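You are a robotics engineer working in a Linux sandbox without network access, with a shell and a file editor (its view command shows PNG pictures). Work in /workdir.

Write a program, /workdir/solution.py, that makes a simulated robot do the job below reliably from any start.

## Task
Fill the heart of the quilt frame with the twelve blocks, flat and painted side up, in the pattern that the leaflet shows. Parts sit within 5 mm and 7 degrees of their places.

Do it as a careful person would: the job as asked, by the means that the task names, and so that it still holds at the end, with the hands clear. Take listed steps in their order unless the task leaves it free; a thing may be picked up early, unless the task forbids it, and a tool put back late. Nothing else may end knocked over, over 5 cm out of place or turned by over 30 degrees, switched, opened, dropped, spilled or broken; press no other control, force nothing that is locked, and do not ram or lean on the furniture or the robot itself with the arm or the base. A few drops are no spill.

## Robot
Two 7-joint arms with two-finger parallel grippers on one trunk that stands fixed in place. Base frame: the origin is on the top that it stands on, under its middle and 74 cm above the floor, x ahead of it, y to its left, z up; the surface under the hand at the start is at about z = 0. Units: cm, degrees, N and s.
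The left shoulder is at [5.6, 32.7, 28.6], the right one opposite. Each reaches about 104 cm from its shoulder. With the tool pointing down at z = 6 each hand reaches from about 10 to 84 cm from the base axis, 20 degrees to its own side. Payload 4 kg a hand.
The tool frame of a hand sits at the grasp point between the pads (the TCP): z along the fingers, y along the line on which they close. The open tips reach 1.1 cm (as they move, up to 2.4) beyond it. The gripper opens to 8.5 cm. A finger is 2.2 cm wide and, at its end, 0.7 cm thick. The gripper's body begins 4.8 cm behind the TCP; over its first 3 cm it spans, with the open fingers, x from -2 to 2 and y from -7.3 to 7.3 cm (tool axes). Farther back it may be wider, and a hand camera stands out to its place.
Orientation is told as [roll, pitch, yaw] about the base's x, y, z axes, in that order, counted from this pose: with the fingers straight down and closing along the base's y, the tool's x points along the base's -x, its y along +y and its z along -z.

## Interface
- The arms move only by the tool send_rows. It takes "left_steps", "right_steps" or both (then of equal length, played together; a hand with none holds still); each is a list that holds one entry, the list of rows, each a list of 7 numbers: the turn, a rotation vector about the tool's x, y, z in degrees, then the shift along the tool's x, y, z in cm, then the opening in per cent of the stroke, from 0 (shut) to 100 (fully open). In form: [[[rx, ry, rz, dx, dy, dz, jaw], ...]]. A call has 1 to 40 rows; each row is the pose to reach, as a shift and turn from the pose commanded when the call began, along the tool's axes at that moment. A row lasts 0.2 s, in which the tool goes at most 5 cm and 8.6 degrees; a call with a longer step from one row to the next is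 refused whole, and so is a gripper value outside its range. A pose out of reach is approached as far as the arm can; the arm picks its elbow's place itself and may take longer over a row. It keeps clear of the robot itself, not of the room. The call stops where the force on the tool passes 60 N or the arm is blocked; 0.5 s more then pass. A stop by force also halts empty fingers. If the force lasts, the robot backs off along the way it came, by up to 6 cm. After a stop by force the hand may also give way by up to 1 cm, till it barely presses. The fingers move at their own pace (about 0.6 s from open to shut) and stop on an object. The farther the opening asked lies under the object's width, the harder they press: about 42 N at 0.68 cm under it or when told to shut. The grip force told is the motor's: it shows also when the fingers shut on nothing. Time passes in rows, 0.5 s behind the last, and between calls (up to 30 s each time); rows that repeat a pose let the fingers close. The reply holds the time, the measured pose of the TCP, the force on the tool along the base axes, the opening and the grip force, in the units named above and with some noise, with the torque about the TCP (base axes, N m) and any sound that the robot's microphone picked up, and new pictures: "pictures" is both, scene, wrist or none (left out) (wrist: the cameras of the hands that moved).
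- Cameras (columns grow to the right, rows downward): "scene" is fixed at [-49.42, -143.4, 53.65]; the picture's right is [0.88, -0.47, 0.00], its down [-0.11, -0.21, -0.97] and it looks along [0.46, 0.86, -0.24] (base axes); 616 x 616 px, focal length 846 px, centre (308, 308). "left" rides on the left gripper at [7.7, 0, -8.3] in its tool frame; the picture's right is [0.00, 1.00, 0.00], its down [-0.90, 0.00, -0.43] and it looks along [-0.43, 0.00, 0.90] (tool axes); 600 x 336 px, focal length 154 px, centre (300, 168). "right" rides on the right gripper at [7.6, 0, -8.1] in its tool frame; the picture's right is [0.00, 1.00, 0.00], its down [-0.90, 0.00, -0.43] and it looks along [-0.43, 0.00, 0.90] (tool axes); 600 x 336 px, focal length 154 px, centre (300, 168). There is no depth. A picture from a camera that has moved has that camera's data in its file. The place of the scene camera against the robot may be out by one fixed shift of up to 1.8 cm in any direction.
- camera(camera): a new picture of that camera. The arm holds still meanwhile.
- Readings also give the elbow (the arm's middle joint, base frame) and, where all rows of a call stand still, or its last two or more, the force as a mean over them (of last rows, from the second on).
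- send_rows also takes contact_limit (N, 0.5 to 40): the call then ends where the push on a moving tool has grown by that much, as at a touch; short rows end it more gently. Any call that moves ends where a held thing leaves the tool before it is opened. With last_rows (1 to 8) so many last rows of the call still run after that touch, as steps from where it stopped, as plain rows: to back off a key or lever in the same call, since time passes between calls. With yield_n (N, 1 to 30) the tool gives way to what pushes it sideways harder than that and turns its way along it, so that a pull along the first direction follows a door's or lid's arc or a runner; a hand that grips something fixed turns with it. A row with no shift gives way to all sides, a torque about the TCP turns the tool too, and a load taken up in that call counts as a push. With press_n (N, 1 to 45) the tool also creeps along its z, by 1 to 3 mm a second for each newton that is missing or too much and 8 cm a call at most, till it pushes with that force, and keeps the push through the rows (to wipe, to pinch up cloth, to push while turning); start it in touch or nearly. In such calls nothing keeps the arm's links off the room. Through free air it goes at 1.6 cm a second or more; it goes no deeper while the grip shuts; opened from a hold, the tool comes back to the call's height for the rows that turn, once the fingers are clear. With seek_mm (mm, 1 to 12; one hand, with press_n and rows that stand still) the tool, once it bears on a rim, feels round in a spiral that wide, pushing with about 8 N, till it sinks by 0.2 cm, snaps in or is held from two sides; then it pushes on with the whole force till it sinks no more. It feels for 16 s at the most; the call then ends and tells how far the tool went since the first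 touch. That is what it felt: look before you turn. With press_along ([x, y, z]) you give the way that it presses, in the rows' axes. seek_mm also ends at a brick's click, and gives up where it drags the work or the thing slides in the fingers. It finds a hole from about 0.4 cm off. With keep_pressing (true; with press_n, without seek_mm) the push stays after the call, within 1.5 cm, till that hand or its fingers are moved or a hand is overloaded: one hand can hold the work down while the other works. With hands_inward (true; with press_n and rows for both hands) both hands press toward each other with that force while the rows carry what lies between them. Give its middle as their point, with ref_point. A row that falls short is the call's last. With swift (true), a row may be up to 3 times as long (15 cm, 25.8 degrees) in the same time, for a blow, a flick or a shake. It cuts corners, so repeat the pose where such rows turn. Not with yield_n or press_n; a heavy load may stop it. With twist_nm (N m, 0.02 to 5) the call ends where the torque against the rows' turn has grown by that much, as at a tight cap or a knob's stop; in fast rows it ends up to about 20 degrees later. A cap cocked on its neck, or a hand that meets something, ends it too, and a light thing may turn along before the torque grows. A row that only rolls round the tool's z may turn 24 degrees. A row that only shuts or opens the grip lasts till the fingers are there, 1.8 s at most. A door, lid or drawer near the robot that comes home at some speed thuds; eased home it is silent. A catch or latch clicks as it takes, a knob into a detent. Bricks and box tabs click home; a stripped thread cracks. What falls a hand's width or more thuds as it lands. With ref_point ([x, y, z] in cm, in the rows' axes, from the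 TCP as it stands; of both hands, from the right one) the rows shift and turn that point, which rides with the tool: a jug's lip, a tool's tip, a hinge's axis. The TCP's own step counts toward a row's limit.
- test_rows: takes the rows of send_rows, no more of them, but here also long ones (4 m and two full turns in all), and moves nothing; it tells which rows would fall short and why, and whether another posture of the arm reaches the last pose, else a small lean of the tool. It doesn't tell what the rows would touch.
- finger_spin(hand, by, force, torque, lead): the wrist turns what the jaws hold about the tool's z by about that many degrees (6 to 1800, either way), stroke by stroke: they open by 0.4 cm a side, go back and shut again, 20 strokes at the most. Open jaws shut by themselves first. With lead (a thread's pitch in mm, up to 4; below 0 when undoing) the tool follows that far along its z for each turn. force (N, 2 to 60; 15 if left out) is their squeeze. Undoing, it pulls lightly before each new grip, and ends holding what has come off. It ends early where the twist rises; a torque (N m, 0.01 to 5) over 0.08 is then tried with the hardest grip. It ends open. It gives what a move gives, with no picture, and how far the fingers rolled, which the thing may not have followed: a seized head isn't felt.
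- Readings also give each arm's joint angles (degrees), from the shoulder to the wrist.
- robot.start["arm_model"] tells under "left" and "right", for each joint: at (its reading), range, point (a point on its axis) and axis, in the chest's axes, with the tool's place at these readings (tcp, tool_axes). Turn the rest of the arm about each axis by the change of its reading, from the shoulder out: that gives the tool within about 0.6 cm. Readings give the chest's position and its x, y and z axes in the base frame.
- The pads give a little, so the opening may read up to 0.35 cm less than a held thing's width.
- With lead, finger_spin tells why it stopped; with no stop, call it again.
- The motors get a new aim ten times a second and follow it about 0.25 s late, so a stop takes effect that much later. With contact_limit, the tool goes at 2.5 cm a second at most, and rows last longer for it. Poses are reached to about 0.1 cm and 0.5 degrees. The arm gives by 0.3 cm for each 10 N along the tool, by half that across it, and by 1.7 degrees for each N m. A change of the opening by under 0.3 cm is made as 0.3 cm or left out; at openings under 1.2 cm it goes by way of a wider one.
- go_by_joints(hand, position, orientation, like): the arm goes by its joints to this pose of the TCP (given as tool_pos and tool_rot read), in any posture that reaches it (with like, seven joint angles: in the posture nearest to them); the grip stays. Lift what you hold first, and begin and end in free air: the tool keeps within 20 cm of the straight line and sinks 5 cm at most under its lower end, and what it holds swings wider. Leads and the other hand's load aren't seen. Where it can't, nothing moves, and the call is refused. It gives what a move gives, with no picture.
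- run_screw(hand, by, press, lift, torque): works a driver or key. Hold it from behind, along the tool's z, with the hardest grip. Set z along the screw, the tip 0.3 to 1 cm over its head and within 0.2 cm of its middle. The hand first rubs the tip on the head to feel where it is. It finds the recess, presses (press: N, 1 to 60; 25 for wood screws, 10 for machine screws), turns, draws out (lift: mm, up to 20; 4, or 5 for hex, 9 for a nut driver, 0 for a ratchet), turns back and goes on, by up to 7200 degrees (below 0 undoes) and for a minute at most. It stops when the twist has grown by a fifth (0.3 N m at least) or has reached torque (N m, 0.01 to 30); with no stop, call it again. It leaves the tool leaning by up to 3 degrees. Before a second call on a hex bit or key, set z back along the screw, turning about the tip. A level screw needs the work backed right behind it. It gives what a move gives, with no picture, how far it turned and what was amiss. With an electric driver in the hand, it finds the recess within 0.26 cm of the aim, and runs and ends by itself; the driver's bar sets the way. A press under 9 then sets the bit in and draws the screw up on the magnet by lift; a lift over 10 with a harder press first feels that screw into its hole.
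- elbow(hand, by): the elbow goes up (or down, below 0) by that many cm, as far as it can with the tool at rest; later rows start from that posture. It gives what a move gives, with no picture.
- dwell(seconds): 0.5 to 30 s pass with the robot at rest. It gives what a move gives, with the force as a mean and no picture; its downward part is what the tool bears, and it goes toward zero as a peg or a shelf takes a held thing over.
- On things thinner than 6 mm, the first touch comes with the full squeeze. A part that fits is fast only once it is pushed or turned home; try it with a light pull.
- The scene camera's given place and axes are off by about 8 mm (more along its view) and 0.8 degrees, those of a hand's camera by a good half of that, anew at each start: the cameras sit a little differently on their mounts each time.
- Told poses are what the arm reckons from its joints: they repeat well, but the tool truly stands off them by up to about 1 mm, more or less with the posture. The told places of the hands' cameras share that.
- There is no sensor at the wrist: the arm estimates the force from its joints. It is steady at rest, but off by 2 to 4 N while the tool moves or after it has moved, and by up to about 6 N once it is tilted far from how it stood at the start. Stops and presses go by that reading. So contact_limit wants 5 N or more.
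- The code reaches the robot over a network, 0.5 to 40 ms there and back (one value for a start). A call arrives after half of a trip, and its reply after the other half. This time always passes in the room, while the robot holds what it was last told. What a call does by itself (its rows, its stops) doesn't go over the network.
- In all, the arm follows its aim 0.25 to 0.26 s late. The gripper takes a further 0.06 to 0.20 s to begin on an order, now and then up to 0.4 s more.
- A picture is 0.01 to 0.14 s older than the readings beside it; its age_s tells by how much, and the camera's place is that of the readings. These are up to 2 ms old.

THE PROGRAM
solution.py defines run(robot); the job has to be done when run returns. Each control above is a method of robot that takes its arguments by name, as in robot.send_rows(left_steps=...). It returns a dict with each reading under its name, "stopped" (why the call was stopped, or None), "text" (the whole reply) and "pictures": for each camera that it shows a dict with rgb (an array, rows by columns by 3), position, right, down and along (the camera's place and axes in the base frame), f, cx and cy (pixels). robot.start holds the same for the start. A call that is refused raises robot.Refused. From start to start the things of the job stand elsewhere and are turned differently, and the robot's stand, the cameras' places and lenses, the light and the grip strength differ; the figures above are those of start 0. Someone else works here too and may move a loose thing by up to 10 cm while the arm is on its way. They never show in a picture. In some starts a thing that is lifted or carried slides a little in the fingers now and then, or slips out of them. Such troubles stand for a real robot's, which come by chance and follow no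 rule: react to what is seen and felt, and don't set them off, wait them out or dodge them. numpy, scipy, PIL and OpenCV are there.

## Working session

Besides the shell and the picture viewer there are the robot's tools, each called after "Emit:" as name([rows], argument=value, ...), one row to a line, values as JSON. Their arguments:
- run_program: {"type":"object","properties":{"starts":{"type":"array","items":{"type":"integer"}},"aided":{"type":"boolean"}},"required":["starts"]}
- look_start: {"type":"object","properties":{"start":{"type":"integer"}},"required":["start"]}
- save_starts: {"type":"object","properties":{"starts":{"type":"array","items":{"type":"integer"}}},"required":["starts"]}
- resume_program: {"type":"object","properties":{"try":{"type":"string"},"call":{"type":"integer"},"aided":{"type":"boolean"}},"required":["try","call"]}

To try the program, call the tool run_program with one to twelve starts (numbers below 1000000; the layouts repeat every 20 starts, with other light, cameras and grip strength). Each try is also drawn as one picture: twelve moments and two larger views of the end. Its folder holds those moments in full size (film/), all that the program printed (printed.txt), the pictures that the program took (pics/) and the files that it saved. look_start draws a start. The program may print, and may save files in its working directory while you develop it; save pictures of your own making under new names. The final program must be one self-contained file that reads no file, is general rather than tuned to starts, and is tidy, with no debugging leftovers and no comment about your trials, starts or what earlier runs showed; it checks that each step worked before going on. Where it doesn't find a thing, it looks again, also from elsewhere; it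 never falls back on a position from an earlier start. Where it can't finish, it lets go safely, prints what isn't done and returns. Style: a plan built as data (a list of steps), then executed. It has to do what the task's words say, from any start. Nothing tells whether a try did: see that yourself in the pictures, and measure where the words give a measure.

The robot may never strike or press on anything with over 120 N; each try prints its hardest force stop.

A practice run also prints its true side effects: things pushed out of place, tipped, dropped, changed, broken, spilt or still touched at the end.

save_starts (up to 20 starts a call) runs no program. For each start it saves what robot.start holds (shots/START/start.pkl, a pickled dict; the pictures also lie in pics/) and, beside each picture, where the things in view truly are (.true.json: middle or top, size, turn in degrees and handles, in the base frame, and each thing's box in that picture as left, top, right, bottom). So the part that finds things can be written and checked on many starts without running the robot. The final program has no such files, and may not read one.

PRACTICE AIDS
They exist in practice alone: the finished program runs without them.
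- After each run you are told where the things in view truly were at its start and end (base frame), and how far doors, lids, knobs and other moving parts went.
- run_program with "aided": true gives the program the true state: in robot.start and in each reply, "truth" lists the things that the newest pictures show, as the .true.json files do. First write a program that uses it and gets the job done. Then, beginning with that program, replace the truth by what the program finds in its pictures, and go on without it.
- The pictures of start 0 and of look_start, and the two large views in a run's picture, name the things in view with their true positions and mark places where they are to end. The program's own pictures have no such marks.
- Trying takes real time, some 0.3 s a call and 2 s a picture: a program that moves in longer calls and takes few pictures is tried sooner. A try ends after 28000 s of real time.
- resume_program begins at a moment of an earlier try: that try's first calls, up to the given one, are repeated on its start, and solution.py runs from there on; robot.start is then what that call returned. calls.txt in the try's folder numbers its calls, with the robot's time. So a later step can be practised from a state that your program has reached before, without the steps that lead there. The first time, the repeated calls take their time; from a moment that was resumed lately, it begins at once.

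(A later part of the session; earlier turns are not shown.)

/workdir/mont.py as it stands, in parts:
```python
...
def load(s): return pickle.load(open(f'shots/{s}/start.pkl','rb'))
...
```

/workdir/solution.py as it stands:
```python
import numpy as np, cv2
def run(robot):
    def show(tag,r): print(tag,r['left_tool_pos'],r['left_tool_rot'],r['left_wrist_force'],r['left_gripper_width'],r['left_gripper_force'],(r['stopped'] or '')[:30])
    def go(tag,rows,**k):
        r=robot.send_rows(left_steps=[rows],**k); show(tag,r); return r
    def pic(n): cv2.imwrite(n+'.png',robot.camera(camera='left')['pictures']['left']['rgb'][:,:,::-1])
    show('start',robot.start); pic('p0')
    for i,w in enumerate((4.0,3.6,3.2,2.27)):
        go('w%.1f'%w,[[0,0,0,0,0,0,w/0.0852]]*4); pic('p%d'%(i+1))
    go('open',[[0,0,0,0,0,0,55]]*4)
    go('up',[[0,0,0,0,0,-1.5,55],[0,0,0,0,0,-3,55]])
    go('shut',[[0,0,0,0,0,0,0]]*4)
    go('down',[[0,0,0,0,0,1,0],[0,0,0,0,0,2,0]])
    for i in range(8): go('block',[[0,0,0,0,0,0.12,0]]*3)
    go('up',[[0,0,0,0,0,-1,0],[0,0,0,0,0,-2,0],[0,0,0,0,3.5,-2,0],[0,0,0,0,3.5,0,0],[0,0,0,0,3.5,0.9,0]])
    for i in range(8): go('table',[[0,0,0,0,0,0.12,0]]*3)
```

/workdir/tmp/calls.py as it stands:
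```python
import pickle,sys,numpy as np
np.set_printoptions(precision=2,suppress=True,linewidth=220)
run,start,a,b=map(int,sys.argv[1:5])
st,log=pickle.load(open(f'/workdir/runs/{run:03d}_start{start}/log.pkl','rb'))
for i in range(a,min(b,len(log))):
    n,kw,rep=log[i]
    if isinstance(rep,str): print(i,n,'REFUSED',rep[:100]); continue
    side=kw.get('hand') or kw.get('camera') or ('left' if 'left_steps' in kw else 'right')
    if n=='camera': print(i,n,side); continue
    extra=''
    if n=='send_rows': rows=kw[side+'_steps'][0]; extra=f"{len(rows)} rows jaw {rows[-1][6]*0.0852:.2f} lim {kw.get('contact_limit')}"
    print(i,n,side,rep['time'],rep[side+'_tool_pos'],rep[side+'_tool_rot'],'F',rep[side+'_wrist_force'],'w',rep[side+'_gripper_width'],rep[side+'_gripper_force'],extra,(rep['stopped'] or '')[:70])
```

```bash
cd /workdir && cp tmp/final_022.py solution.py; python3 tmp/calls.py 23 57 250 258 | cut -c1-200; python3 tmp/calls.py 23 57 265 273 | cut -c1-220;  python3 tmp/calls.py 23 57 286 291 | cut -c1-200; python3 - <<'EOF'
import pickle
s,log=pickle.load(open('/workdir/runs/023_start57/log.pkl','rb'))
for i in (254,255,269,270,288,289): print(i,log[i][2]['left_joint angles'],log[i][2].get('left_moment'),len(log[i][1]['left_steps'][0]))
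print(log[270][2]['text'][:900]); print([ (r[0],r[1]) for r in s['arm_model']['left']['range']])
EOF
```

```text
250 go_by_joints left 505.4 [25.18, 40.51, 10.07] [-2.4, 19.5, -11.6] F [0.7, -1.4, 1.5] w 0.0 26.7  
251 go_by_joints left 507.1 [10.95, 43.67, 9.14] [-0.1, 39.9, 15.1] F [0.1, -1.0, -0.2] w 0.0 26.2  
252 send_rows left 509.2 [10.98, 43.71, 5.31] [0.0, 39.9, 15.0] F [-0.5, -3.0, -0.1] w 0.0 26.2 8 rows jaw 0.00 lim 8 
253 send_rows left 511.8 [11.03, 43.7, 4.32] [-0.1, 39.9, 15.0] F [-2.3, 0.1, 3.9] w 0.0 26.1 10 rows jaw 0.00 lim 8 
254 send_rows left 512.7 [11.03, 43.7, 4.32] [0.0, 40.0, 15.0] F [-2.1, 0.7, 7.7] w 0.0 26.3 2 rows jaw 0.00 lim None 
255 send_rows left 520.5 [23.12, 50.78, 4.08] [0.0, 39.9, 15.0] F [-0.9, -0.7, -1.4] w 0.0 26.7 36 rows jaw 0.00 lim 20 
256 send_rows left 521.6 [23.15, 50.71, 5.63] [0.0, 39.8, 15.0] F [-0.9, 0.3, 0.6] w 0.0 26.7 3 rows jaw 0.00 lim None 
257 send_rows left 522.8 [23.19, 50.66, 8.22] [-0.1, 39.7, 15.0] F [-0.3, -1.1, -2.3] w 0.0 26.4 2 rows jaw 0.00 lim None 
265 go_by_joints left 545.7 [18.18, 41.71, 9.11] [-5.6, 21.5, 35.7] F [-0.7, 1.2, -0.2] w 0.0 26.7  
266 go_by_joints left 547.7 [9.81, 44.58, 9.17] [-0.3, 39.8, 29.8] F [-1.2, 0.6, 0.0] w 0.0 26.8  
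267 send_rows left 549.8 [9.79, 44.57, 5.31] [-0.2, 39.9, 29.8] F [-2.2, 1.3, 2.1] w 0.0 27.0 8 rows jaw 0.00 lim 8 
268 send_rows left 552.4 [9.81, 44.59, 4.33] [-0.2, 39.8, 29.8] F [0.2, -0.6, 3.9] w 0.0 25.7 10 rows jaw 0.00 lim 8 
269 send_rows left 553.3 [9.81, 44.59, 4.32] [-0.2, 39.9, 29.9] F [0.3, 0.1, 8.6] w 0.0 25.5 2 rows jaw 0.00 lim None 
270 send_rows left 554.8 [10.78, 44.05, 4.34] [0.0, 39.9, 30.0] F [0.6, -0.8, 1.2] w 0.0 26.9 36 rows jaw 0.00 lim 20 stopped in row 5 (left hand): the force on the tool passed its limit a
271 send_rows left 555.9 [10.79, 44.07, 5.86] [-0.1, 39.8, 30.0] F [-0.9, 0.6, 0.4] w 0.0 26.3 3 rows jaw 0.00 lim None 
272 send_rows left 557.1 [10.78, 44.09, 8.19] [-0.1, 39.8, 29.9] F [-1.2, 2.1, -0.2] w 0.0 26.2 2 rows jaw 0.00 lim None 
286 send_rows left 620.7 [10.18, 44.05, 5.33] [-0.1, 39.9, 30.0] F [-0.7, 2.1, -0.2] w 0.0 25.7 8 rows jaw 0.00 lim 8 
287 send_rows left 623.3 [10.16, 44.12, 4.3] [-0.1, 39.9, 30.0] F [-0.3, 0.4, 5.6] w 0.0 26.1 10 rows jaw 0.00 lim 8 
288 send_rows left 624.2 [10.17, 44.12, 4.3] [-0.1, 40.0, 30.0] F [-0.3, 0.8, 12.3] w 0.0 26.0 2 rows jaw 0.00 lim None 
289 send_rows left 631.8 [23.51, 40.49, 4.3] [0.1, 40.4, 30.1] F [-4.3, 0.1, 10.6] w 0.0 26.0 35 rows jaw 0.00 lim 20 
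290 send_rows left 632.7 [23.69, 40.45, 5.59] [-0.1, 39.7, 30.0] F [-2.0, -0.2, -1.5] w 0.0 26.3 2 rows jaw 0.00 lim None 
254 [-2.9, 50.1, 42.7, 137.6, -19.8, 41.5, -131.0] [-0.02, -0.3, 0.18] 2
255 [-4.0, 55.2, 43.4, 111.4, -18.0, 63.1, -136.7] [-0.13, 0.01, 0.0] 36
269 [-15.6, 50.1, 42.7, 135.6, -20.7, 44.4, -132.6] [0.15, 0.09, -0.09] 2
270 [-13.7, 50.0, 42.4, 135.0, -21.5, 45.8, -134.0] [0.22, 0.13, 0.04] 36
288 [-15.0, 49.9, 41.8, 135.7, -20.8, 44.7, -134.0] [0.09, -0.17, 0.16] 2
289 [-0.6, 51.2, 38.0, 118.9, -26.3, 64.0, -150.6] [0.14, 0.01, -0.01] 35
time: 554.8
left_tool_pos: [10.78, 44.05, 4.34]
left_tool_rot: [0.0, 39.9, 30.0]
left_wrist_force: [0.6, -0.8, 1.2]
left_moment: [0.22, 0.13, 0.04]
left_gripper_width: 0.0
left_gripper_force: 26.9
left_joint angles: [-13.7, 50.0, 42.4, 135.0, -21.5, 45.8, -134.0]
left_elbow: [37.4, 41.39, 55.31]
right_tool_pos: [40.01, -50.98, 28.02]
right_tool_rot: [-0.1, 0.0, -76.9]
right_wrist_force: [0.0, -0.7, 1.6]
right_moment: [0.23, -0.09, 0.22]
right_gripper_width: 4.64
right_gripper_force: 0.0
right_joint angles: [-26.3, 12.2, 2.1, 97.7, -0.4, 70.1, 131.6]
right_elbow: [13.79, -37.39, 69.67]
left joints allow a turn about the tool's z of: [360.0, -120.0]
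chest position: [0.02, 0.0, 28.6]
chest axes: [[1.0, 0.0, 0.0], [0.0, 1.0, 0.0], [0.0, 0.0, 1.0]]
head pan, tilt: [19.9, 61.4]
stops so far: 1, the hardest at 60 N
stopped in row 5 (left hand): the force on the tool passed its limit at 60 N (th
[(-175.0, 175.0), (-126.0, 126.0), (-175.0, 175.0), (2.0, 145.0), (-175.0, 175.0), (-117.0, 117.0), (-175.0, 175.0)]
```

```bash
cd /workdir && python3 - <<'EOF'
import pickle
s,log=pickle.load(open('/workdir/runs/023_start57/log.pkl','rb'))
row=log[270][1]['left_steps'][0][0]; print(row)
open('/workdir/solution.py','w').write(f'''import numpy as np, cv2
ROW=np.array({row})
def run(robot):
    def show(tag,r): print(tag,r['left_tool_pos'],r['left_wrist_force'],r['left_gripper_force'],(r['stopped'] or '')[:60])
    def pic(n): cv2.imwrite(n+'.png',robot.camera(camera='left')['pictures']['left']['rgb'][:,:,::-1])
    pic('p0')
    for i in range(5):
        show(i,robot.send_rows(left_steps=[[list(ROW*.5),list(ROW)]])); pic('p%d'%(i+1))
''')
EOF
sed -n '/^\[25[0-9]\]\|^\[26[0-9]\]\|^\[27[0-9]\]/p' runs/023_start57/trace.txt | grep -v -E 'frame|laid|POSTURE' | cut -c1-150
```

```text
[-3.3960831134654286e-17, 1.4228776776186006e-16, -2.6116301561837484e-18, -0.1489530861620232, -0.33678765702728186, -0.12498647966127148, 0.0]
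[252] slide left [ 8.01 43.43  1.81] [ 2.36  0.1  -0.  ] [12.12  7.    0.  ] lean 40 [   1.   41.   48.  137.  -11.   49. -136.]
[254] press -0.03
[256] slid [12.08  7.08 -0.27]
[265] stray pink slim slant [20.13 50.43] None
[267] slide left [ 9.2  44.24  1.81] [0. 0. 0.] [12.12 -7.    0.  ] lean 40 [ -12.   42.   48.  135.  -13.   52. -138.]
[269] press -0.02
[271] STOPPED send_rows stopped in row 5 (left hand): the force on the tool passed its limit at 60 N (the readings are from after the stop); the comma
[271] slid [ 0.97 -0.53 -0.01]
```

Emit:
resume_program(try="023_start57", call=270)

```text
start 57: the program ran to its end; ended at 558 s after 11 calls; force stops 0; side effects: bq block7 is still touched; picture: runs/025_start57/film.png
truly, at the start (base frame, cm): quilt frame middle [33.1, 20.3, 1.8], turned -81.0 degrees; pink long wedge block middle [33.3, -8.7, 0.9], turned -177.0 degrees; pink long wedge block middle [34.9, 59.2, 0.9], turned -150.0 degrees; teal wide slant block middle [40.3, 43.9, 0.9], turned -77.0 degrees; teal wide slant block middle [42.4, -18.9, 0.9], turned 145.0 degrees; red short wedge block middle [20.7, -20.4, 0.9], turned 108.0 degrees; red short wedge block middle [26.0, 48.4, 0.9], turned -98.0 degrees; pink slim slant block middle [13.5, 12.2, 0.9], turned 117.0 degrees; red square block middle [58.6, 50.0, 0.9], turned 57.0 degrees; white square block middle [48.4, -6.1, 0.9], turned 79.0 degrees; white square block middle [16.5, 41.5, 0.9], turned -133.0 degrees; red square block middle [29.4, -20.0, 0.9], turned 23.0 degrees; leaflet middle [58.2, 20.5, 13.3], turned -90.0 degrees; white arrow feather middle [35.0, -30.1, 0.5], turned 8.0 degrees; brown arrow head middle [23.9, -31.3, 0.5], turned -15.0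 degrees
truly, at the end (base frame, cm): quilt frame middle [33.1, 20.3, 1.8], turned -81.0 degrees; pink long wedge block middle [31.2, 16.4, 3.5], turned -36.0 degrees; pink long wedge block middle [30.2, 23.5, 3.5], turned -126.0 degrees; teal wide slant block middle [35.9, 25.4, 3.5], turned -36.0 degrees; teal wide slant block middle [37.3, 16.2, 3.5], turned -126.0 degrees; red short wedge block middle [36.5, 29.2, 3.5], turned -37.0 degrees; red short wedge block middle [39.1, 13.0, 3.5], turned -126.0 degrees; pink slim slant block middle [13.5, 12.2, 0.9], turned 117.0 degrees; pink slim slant block middle [10.3, 43.6, 0.9], turned -31.0 degrees; red square block middle [31.9, 20.1, 3.5], turned -36.0 degrees; white square block middle [34.6, 18.1, 3.5], turned 144.0 degrees; white square block middle [33.8, 22.8, 3.5], turned -126.0 degrees; red square block middle [36.5, 20.8, 3.5], turned 54.0 degrees; leaflet middle [58.2, -56.5, 13.3], turned -90.0 degrees; round sign middle [30.8, -56.5, 2.1], turned -90.0 degrees; white arrow shaft middle [30.8, -39.0, 1.2], turned 0.0 degrees
0 [9.99, 44.45, 4.32] [-1.5, 0.9, 10.2] 26.5 
1 [10.34, 44.19, 4.31] [-2.8, 2.4, 10.9] 25.8 
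2 [10.68, 44.0, 4.32] [-3.2, 1.8, 11.5] 26.5 
3 [11.0, 43.76, 4.3] [-4.3, 3.8, 10.1] 25.7 
4 [11.29, 43.56, 4.31] [-2.8, 2.9, 8.7] 25.4
```

```bash
cd /workdir && cp tmp/final_022.py solution.py && wc -l solution.py && ls src tmp | head -80 && cat build.sh
```

```text
1996 solution.py
src:
a_base.py
b_parts.py
c_vision.py
d_arm.py
e_motion.py
f_grips.py
g_survey.py
h_job.py
z_dev.py

tmp:
a.png
b.png
ba.pkl
ba.py
bias.py
bias2.py
bias3.py
blk.py
c52.py
calls.py
col.py
collect.py
dbg.py
ends21.txt
ends22.txt
equiv.py
ev.py
ev.sh
ev2.sh
exp.py
exp_deep.py
exp_drag.py
exp_head.py
exp_slip.py
final_021.py
final_022.py
final_before_wrap.py
fits_12_11.pkl
fits_12_9.pkl
fits_9_0.pkl
fits_9_3.pkl
fits_9_4.pkl
home.py
hyst.py
inject.py
kin.py
kin_old.py
lay.py
lint.py
load1.pkl
load2.pkl
m0.png
m1.png
m2.png
m3.png
measure.py
measure2.py
mk_inject.sh
o1.txt
o2.txt
press.py
q.py
q2.py
r1.py
ref.py
room.py
room2.py
src_v1
src_v2
src_v3
src_v4
sub.py
t1.py
t2.py
t3.py
t4.py
t5.py
t6.py
#!/bin/bash
# dev build: with tracing; "final": without
cd /workdir
if [ "$1" = final ]; then cat src/[a-h]_*.py | grep -v '^ *trace(' > solution.py
else cat src/[a-h]_*.py src/z_dev.py > solution.py; fi
python3 -c "import ast;ast.parse(open('solution.py').read())"
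```

```bash
cd /workdir && sed -n 1,420p solution.py
```

```text
"""Fill the heart of the quilt frame with the twelve blocks, in the leaflet's pattern.

The hands' cameras are calibrated on the spot and find the room, the frame and the blocks. Block by block, a hand takes
one by its upper edge, sinks it beside the laid ones, presses it home and looks at it. A block that has slipped, has
been moved or lies amiss is found again and put right. The plan is at the end, in run.
"""
import itertools
from collections import Counter
from contextlib import suppress
from dataclasses import dataclass
from functools import cached_property

import cv2
import numpy as np
from scipy.ndimage import map_coordinates
from scipy.spatial.distance import cdist
from scipy.spatial.transform import Rotation

# ---------------------------------------------------------------- geometry (cm, degrees, 4 x 4 poses)

DOWN = np.diag([-1.0, 1.0, -1.0, 1.0])


class Trouble(Exception):
    """A step did not work; the message says what was seen or felt."""


class NoWay(Trouble):
    """An arm can't get there; nothing was touched."""


class Slipped(Trouble):
    """A block has left the fingers, about over that spot."""

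    def __init__(self, kind, spot):
        super().__init__(f"the {kind.name} block has left the fingers")
        self.kind, self.spot = kind, spot


def unit(vectors):
    return vectors / np.linalg.norm(vectors, axis=-1, keepdims=True)


def pose(x=0.0, y=0.0, z=0.0, roll=0.0, pitch=0.0, yaw=0.0):
    result = np.eye(4)
    result[:3, :3] = Rotation.from_euler("xyz", [roll, pitch, yaw], degrees=True).as_matrix()
    result[:3, 3] = x, y, z
    return result


def numbers(place):
    """The inverse of pose: x, y, z, roll, pitch, yaw."""
    return np.r_[place[:3, 3], Rotation.from_matrix(place[:3, :3]).as_euler("xyz", degrees=True)]


def lifted(place, by):
    return pose(z=by) @ place


def level(place, z):
    """The same x, y and yaw, lying flat at the level z."""
    x, y, _, _, _, yaw = numbers(place)
    return pose(x, y, z, yaw=yaw)


def slope(place):
    """The angle between a pose's z axis and the vertical."""
    return np.degrees(np.arccos(np.clip(place[2, 2], -1, 1)))


def apart(first, second):
    return np.linalg.norm(first[:2, 3] - second[:2, 3])


def between(first, second):
    """The second pose in the axes of the first."""
    return np.linalg.solve(first, second)


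def carried(place, points):
    return points @ place[:3, :3].T + place[:3, 3]


def raised(points, z):
    return np.concatenate([points, np.full((*np.shape(points)[:-1], 1), z)], -1)


def normals_of(outline):
    """The outward normals of the sides of an anticlockwise outline."""
    return unit(np.roll(outline, -1, 0) - outline) @ [[0, -1], [1, 0]]


def grown(outline, by):
    normals = normals_of(outline)
    before = np.roll(normals, 1, 0)
    return outline + by * (normals + before) / (1 + (normals * before).sum(1, keepdims=True))


def separation(outline, other, shifts=np.zeros((1, 2))):
    """The gap between two convex outlines, below zero where they overlap, for each shift of the first."""
    axes = np.r_[normals_of(other), -normals_of(outline)]
    return ((outline @ axes.T).min(0) - (other @ axes.T).max(0) + shifts @ axes.T).max(1)


def centre_of(outline):
    moments = cv2.moments(outline.astype(np.float32))
    return np.array([moments["m10"], moments["m01"]]) / max(moments["m00"], 1e-6)


def rectangle(half_x, half_y):
    return np.array([(-1, -1), (1, -1), (1, 1), (-1, 1)]) * [half_x, half_y]


def prism(outline, low, high):
    return np.r_[raised(outline, low), raised(outline, high)]


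def solve(misses, spread):
    """The parameters, each about its spread or less, that make the misses small; outliers count little."""
    spread = np.array(spread, float)
    values = np.zeros(len(spread))
    for tolerance in (30, 8, 3, 1.5, 1, 1):
        miss = misses(values)
        rates = np.stack([(misses(values + step) - miss) * 1e4 for step in np.eye(len(values)) * 1e-4], 1)
        weighted = rates.T / (1 + (miss / tolerance) ** 2)
        firmness = weighted @ rates + np.diag(spread ** -2)
        values -= np.linalg.solve(firmness, weighted @ miss + values / spread ** 2)
    return values, np.sqrt(np.diag(np.linalg.inv(firmness)))


# ---------------------------------------------------------------- the blocks, the frame and the leaflet's pattern

GRID = 2.4          # the pattern's unit
PLAY = 0.06         # blocks are this much smaller than the pattern at each side, the recess is as much larger
THICK = 1.8         # of a block
RIM, FLOOR = 3.5, 2.65
# The leaflet's steps, as corners on the grid from the heart's tip; a piece off the middle line has a mirror image.
LEAFLET_STEPS = [
    ("pink", "long wedge", [(0, 0), (4, 4), (2, 4), (0, 2)]),
    ("red", "square", [(0, 2), (1, 3), (0, 4), (-1, 3)]),
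    ("white", "square", [(0, 4), (1, 3), (2, 4), (1, 5)]),
    ("red", "square", [(0, 4), (1, 5), (0, 6), (-1, 5)]),
    ("teal", "wide slant", [(2, 4), (4, 4), (2, 6), (0, 6)]),
    ("red", "short wedge", [(4, 4), (4, 6), (3, 7), (2, 6)]),
    ("pink", "slim slant", [(0, 6), (2, 6), (3, 7), (1, 7)]),
]


def in_frame(corners):
    return (np.array(corners, float) - [0, 3.5]) * GRID


HEART = grown(in_frame([(0, 0), (4, 4), (4, 6), (3, 7), (1, 7), (0, 6), (-1, 7), (-3, 7), (-4, 6), (-4, 4)]), PLAY)
BORDER = rectangle(12, 11)


def sides_of(outline, z=0.0):
    return raised(np.stack([outline, np.roll(outline, -1, 0)], 1), z)


def turned_to(outline, eye):
    """Which sides of the outline have the eye on their outer side."""
    return ((eye[:2] - outline) * normals_of(outline)).sum(1) > 0


@dataclass(eq=False)
class Kind:
    """A kind of block. Its origin is on the painted face, midway between the two long sides, which run along x."""
    name: str
    colour: str
    outline: np.ndarray

    @property
    def width(self):
        return np.ptp(self.outline[:, 1])

    @property
    def radius(self):
        return np.linalg.norm(self.outline, axis=1).max()

    @cached_property
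    def turns(self):
        """The turns that leave it looking the same."""
        return [turn for turn in (pose(yaw=yaw) for yaw in (0, 90, 180, 270)) if self.has(self.lying(turn))]

    @property
    def corners(self):
        return prism(self.outline, -THICK, 0)

    @cached_property
    def skin(self):
        """Points all over the block, a little under its surface."""
        outline = grown(self.outline, -0.15)
        ring = np.concatenate([np.linspace(a, b, int(np.linalg.norm(b - a) / 0.6) + 1, endpoint=False)
                               for a, b in zip(outline, np.roll(outline, -1, 0))])
        faces = np.r_[ring, ring[::2] * 0.65, ring[::4] * 0.3]
        return np.r_[prism(faces, -THICK, 0), raised(ring, -THICK / 2)]

    @cached_property
    def faces(self):
        """The corners of its faces, anticlockwise from outside."""
        a, b, c, d = raised(self.outline, 0)
        down = np.array([0, 0, -THICK])
        sides = [(q, p, p + down, q + down) for p, q in ((a, b), (b, c), (c, d), (d, a))]
        return np.array([(a, b, c, d), (d + down, c + down, b + down, a + down), *sides])

    @cached_property
    def patches(self):
        """Its surface in small patches: their middles, their outward normals and their areas."""
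        middles, spans = [], []
        for a, b, c, d in self.faces:
            counts = int(max(np.linalg.norm(b - a), np.linalg.norm(c - d)) / 0.6), int(np.linalg.norm(d - a) / 0.6)
            nodes = np.linspace(np.linspace(a, b, counts[0] + 1), np.linspace(d, c, counts[0] + 1), counts[1] + 1)
            middles += list(((nodes[1:, 1:] + nodes[:-1, :-1]) / 2).reshape(-1, 3))
            spans += list(np.cross(nodes[1:, 1:] - nodes[:-1, :-1], nodes[1:, :-1] - nodes[:-1, 1:]).reshape(-1, 3) / 2)
        return np.array(middles), unit(np.array(spans)), np.linalg.norm(spans, axis=1)

    @cached_property
    def borders(self):
        """The borders of its faces in short pieces: their middles, their faces' outward normals and their lengths."""
        pieces = []
        for face in self.faces:
            normal = unit(np.cross(face[1] - face[0], face[3] - face[0]))
            for a, b in zip(face, np.roll(face, -1, 0)):
                length = np.linalg.norm(b - a)
                count = round(length / 0.6)
                pieces += [(a + (b - a) * (i + 0.5) / count, normal, length / count) for i in range(count)]
        return tuple(map(np.array, zip(*pieces)))

    @cached_property
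    def middle(self):
        return np.r_[centre_of(self.outline), -THICK / 2]

    def top(self, place):
        """The point of its surface that is straight above its middle."""
        normals, up = self.patches[1], place[2, :3]
        depths = ((self.corners - self.middle) @ normals.T).max(0)
        return carried(place, self.middle + up / (normals @ up / depths).max())

    def has(self, outline):
        return cdist(outline, self.outline).min(1).max() < 0.01

    def like(self, place, other):
        """The pose that looks the same as the place and is turned most like the other."""
        return max((place @ turn for turn in self.turns), key=lambda same: np.trace(between(same, other)))

    def lowest(self, place):
        return carried(place, self.corners)[:, 2].min()

    def lying(self, place):
        return carried(place, raised(self.outline, 0))[:, :2]

    def edges(self, eye):
        return sides_of(self.outline)


class FrameShape:
    """The frame. Its origin is under its middle, and the heart's tip points along -y."""
    corners = prism(BORDER, 0, RIM)
    turns = [np.eye(4)]

    @staticmethod
    def edges(eye):
        """Its clear edges: the border against the table, and the bare floor against the wall or the rim."""
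        heart = sides_of(HEART, RIM)
        heart[~turned_to(HEART, eye), :, 2] = FLOOR
        return np.r_[sides_of(BORDER, RIM)[~turned_to(BORDER, eye)], heart]


@dataclass(eq=False)
class Slot:
    name: str
    kind: Kind
    place: np.ndarray       # in the frame

    def holds(self, place):
        """Whether a block that lies flat at that place in the frame is well within the task's bounds."""
        return apart(place, self.place) < 0.4 and abs(numbers(between(self.place, place))[5]) < 4.5


def slots_of_pattern():
    slots = []
    for colour, name, corners in LEAFLET_STEPS:
        right = in_frame(corners)
        halves = {"middle": right} if right[:, 0].min() < 0 else {"right": right, "left": right[::-1] * [-1, 1]}
        for half, outline in halves.items():
            sides = np.roll(outline, -1, 0) - outline
            along = sides[np.argmax(np.linalg.norm(sides, axis=1))]
            turn = pose(yaw=np.degrees(np.arctan2(along[1], along[0])))
            outline = outline @ turn[:2, :2]
            middle = np.array([np.median(outline[:, 0]), outline[:, 1].mean()])
            outline = grown(outline - middle, -PLAY)
            known = [slot.kind for slot in slots if slot.kind.colour == colour and slot.kind.has(outline)]
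            kind = known[0] if known else Kind(f"{colour} {name}", colour, outline)
            slots.append(Slot(f"{half} {colour} {name}", kind, turn @ pose(*middle, FLOOR + THICK)))
    return slots


SLOTS = slots_of_pattern()
KINDS = list(dict.fromkeys(slot.kind for slot in SLOTS))
FRAME = FrameShape()


# ---------------------------------------------------------------- pictures

# Colours as log(red / green) and log(blue / green), counted from the table's.
TINTS = [("table", 0.0, 0.0), ("grey", 0.09, 0.09), ("pink", 0.45, 0.24), ("red", 1.25, 0.26), ("red", 0.68, 0.08),
         ("teal", -0.53, 0.11), ("wood", 0.22, -0.15), ("brown", 0.5, -0.35)]
CELL = 0.4          # of the maps of the table
MAP = np.stack(np.meshgrid(np.arange(-12, 100, CELL), np.arange(-90, 120, CELL), indexing="ij"), -1)
BEARINGS = np.arange(0, 360, 3)
COMPASS = np.stack([np.cos(np.radians(BEARINGS)), np.sin(np.radians(BEARINGS))], 1)
EDGE_NOISE = 0.4    # pixels


def finger_shapes(opening):
    """The corners, in the tool's axes, of the parts of the hand that its own camera sees."""
    inner, tip = opening / 2, np.interp(opening, [0, 3.3, 5.6, 8.5], [2.39, 2.35, 2.25, 1.1])
    parts = [[(1.1, inner, tip), (1.1, inner + 0.8, tip), (1.1, inner + 1.3, tip - 3.8), (1.1, inner, tip - 3.8)],
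             [(2.0, inner + 0.1, tip - 3.7), (2.0, inner + 1.5, tip - 3.7), (2.0, 2.2, -7.5), (2.0, 0.7, -7.5)],
             [(1.4, inner + 1.0, tip - 3.5), (1.4, inner + 3.0, tip - 4.2), (1.4, 7.3, -7.5), (1.4, 2.0, -7.5)],
             [(2.6, 0.0, -4.9), (2.6, 3.0, -4.9), (2.6, 3.0, -7.5), (2.6, 0.0, -7.5)]]
    return [np.r_[part, part * [-1, 1, 1]] * [1, side, 1] for part in np.array(parts) for side in (-1, 1)]


def told_place(picture):
    place = pose(*picture["position"])
    axes = np.stack([picture[axis] for axis in ("right", "down", "along")], 1)
    place[:3, :3] = Rotation.from_matrix(axes).as_matrix()
    return place


class Camera:
    """A hand's camera: its told place on the tool, how far it sits off that, and how it renders the table's green."""

    def __init__(self, mount):
        self.mount, self.error = mount, np.eye(4)
        self.calibrated = False
        self.green = None


class View:
    """One picture of a hand's camera."""

    def __init__(self, picture, camera, opening):
        self.camera, self.opening = camera, opening
        self.rgb = picture["rgb"].astype(np.float32)
        self.focal, self.centre = picture["f"], np.array([picture["cx"], picture["cy"]]) - 0.5
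        self.told = told_place(picture)
        self.tool = self.told @ np.linalg.inv(camera.mount)
        self.colours = self.sort_colours()

    @property
    def eye(self):
        return self.told @ self.camera.error

    def pixels(self, points, eye=None):
        local = carried(np.linalg.inv(self.eye if eye is None else eye), points)
        return local[..., :2] / np.maximum(local[..., 2:], 0.5) * self.focal + self.centre

    def ground(self, pixels, z):
        """Where the pixels' rays meet the level z."""
        rays = raised((pixels - self.centre) / self.focal, 1) @ self.eye[:3, :3].T
        return self.eye[:2, 3] + rays[..., :2] * (self.eye[2, 3] - z) / np.maximum(-rays[..., 2:], 0.01)

    def grain(self, point):
        """The size of a pixel at that point."""
        steps = self.pixels(point + np.eye(3)[:2] * 0.1) - self.pixels(point)
        return 0.1 / np.sqrt(max(abs(np.linalg.det(steps)), 1e-9))

    def sort_colours(self):
        shade = np.log(cv2.GaussianBlur(self.rgb, (0, 0), 0.7) + 4)
        light, tint = shade[..., 1], shade[..., [0, 2]] - shade[..., 1:2]
        if self.camera.green is None:
            rough = cv2.GaussianBlur(tint, (0, 0), 3)[:len(tint) // 2].reshape(-1, 2)
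            rough = rough[(rough[:, 0] > -0.3) & (rough[:, 0] < 0.1) & (rough[:, 1] > -0.35)]
            self.camera.green = np.median(rough[rough.sum(1) < np.quantile(rough.sum(1), 0.2)], 0)
        tint = tint - self.camera.green
        nearest = np.argmin([((tint - np.float32(entry[1:])) ** 2).sum(-1) for entry in TINTS], 0)
        names = np.array([entry[0] for entry in TINTS])[nearest]
        colours = {name: names == name for name, _, _ in TINTS}
        usual = np.median(light[colours["table"]]) if colours["table"].any() else np.median(light)
        colours["table"] &= (light > usual - 0.9) & (np.linalg.norm(tint, axis=-1) < 0.1)
        table = colours["table"].astype(np.float32)
        nearby = (cv2.blur(light * table, (41, 41)) + 0.01 * usual) / (cv2.blur(table, (41, 41)) + 0.01)
        colours["white"] = (light > nearby + 0.22) & (np.linalg.norm(tint - TINTS[1][1:], axis=-1) < 0.16)
        colours["dark"] = (light < usual - 0.5) & (colours["grey"] | colours["brown"])
        colours["paper"] = colours["grey"] & ~colours["dark"]
        return colours

    def hidden(self, bodies=(), margin=2):
        """The pixels that the hand or one of the convex bodies covers, and those at the picture's border."""
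        mask = np.zeros(self.rgb.shape[:2], np.uint8)
        fingers = [carried(self.tool, shape) for shape in finger_shapes(self.opening)]
        for corners in [*fingers, *bodies]:
            local = carried(np.linalg.inv(self.eye), corners)
            front, back = local[local[:, 2] >= 1], local[local[:, 2] < 1]
            cuts = [a + (b - a) * (a[2] - 1) / (a[2] - b[2]) for a in front for b in back]
            if len(front):
                outline = self.pixels(np.array([*front, *cuts]), np.eye(4))
                cv2.fillConvexPoly(mask, cv2.convexHull(np.round(outline).astype(np.int32)), 1)
        if not self.camera.calibrated:
            mask = cv2.dilate(mask, np.ones((25, 25), np.uint8))
        mask[[0, -1]] = mask[:, [0, -1]] = 1
        return cv2.dilate(mask, np.ones((2 * margin + 1,) * 2, np.uint8)) > 0

    def chart(self, colour, z, bodies=()):
        """A map of the level z: 1 where this picture shows the colour, -1 where it doesn't, 0 where it can't tell."""
        picture = np.where(self.colours[colour], 1, -1).astype(np.float32) * ~self.hidden(bodies)
        pixels = self.pixels(raised(MAP, z)).astype(np.float32)
        near = np.linalg.norm(MAP - self.eye[:2, 3], axis=-1) < 2.2 * (self.eye[2, 3] - z)
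        return cv2.remap(picture, pixels[..., 0], pixels[..., 1], cv2.INTER_LINEAR) * near


@dataclass(eq=False)
class Edges:
    """Points on a thing's edges, in its own axes, with the pixels where a picture has them and the edges' normals."""
    view: View
    points: np.ndarray
    pixels: np.ndarray
```

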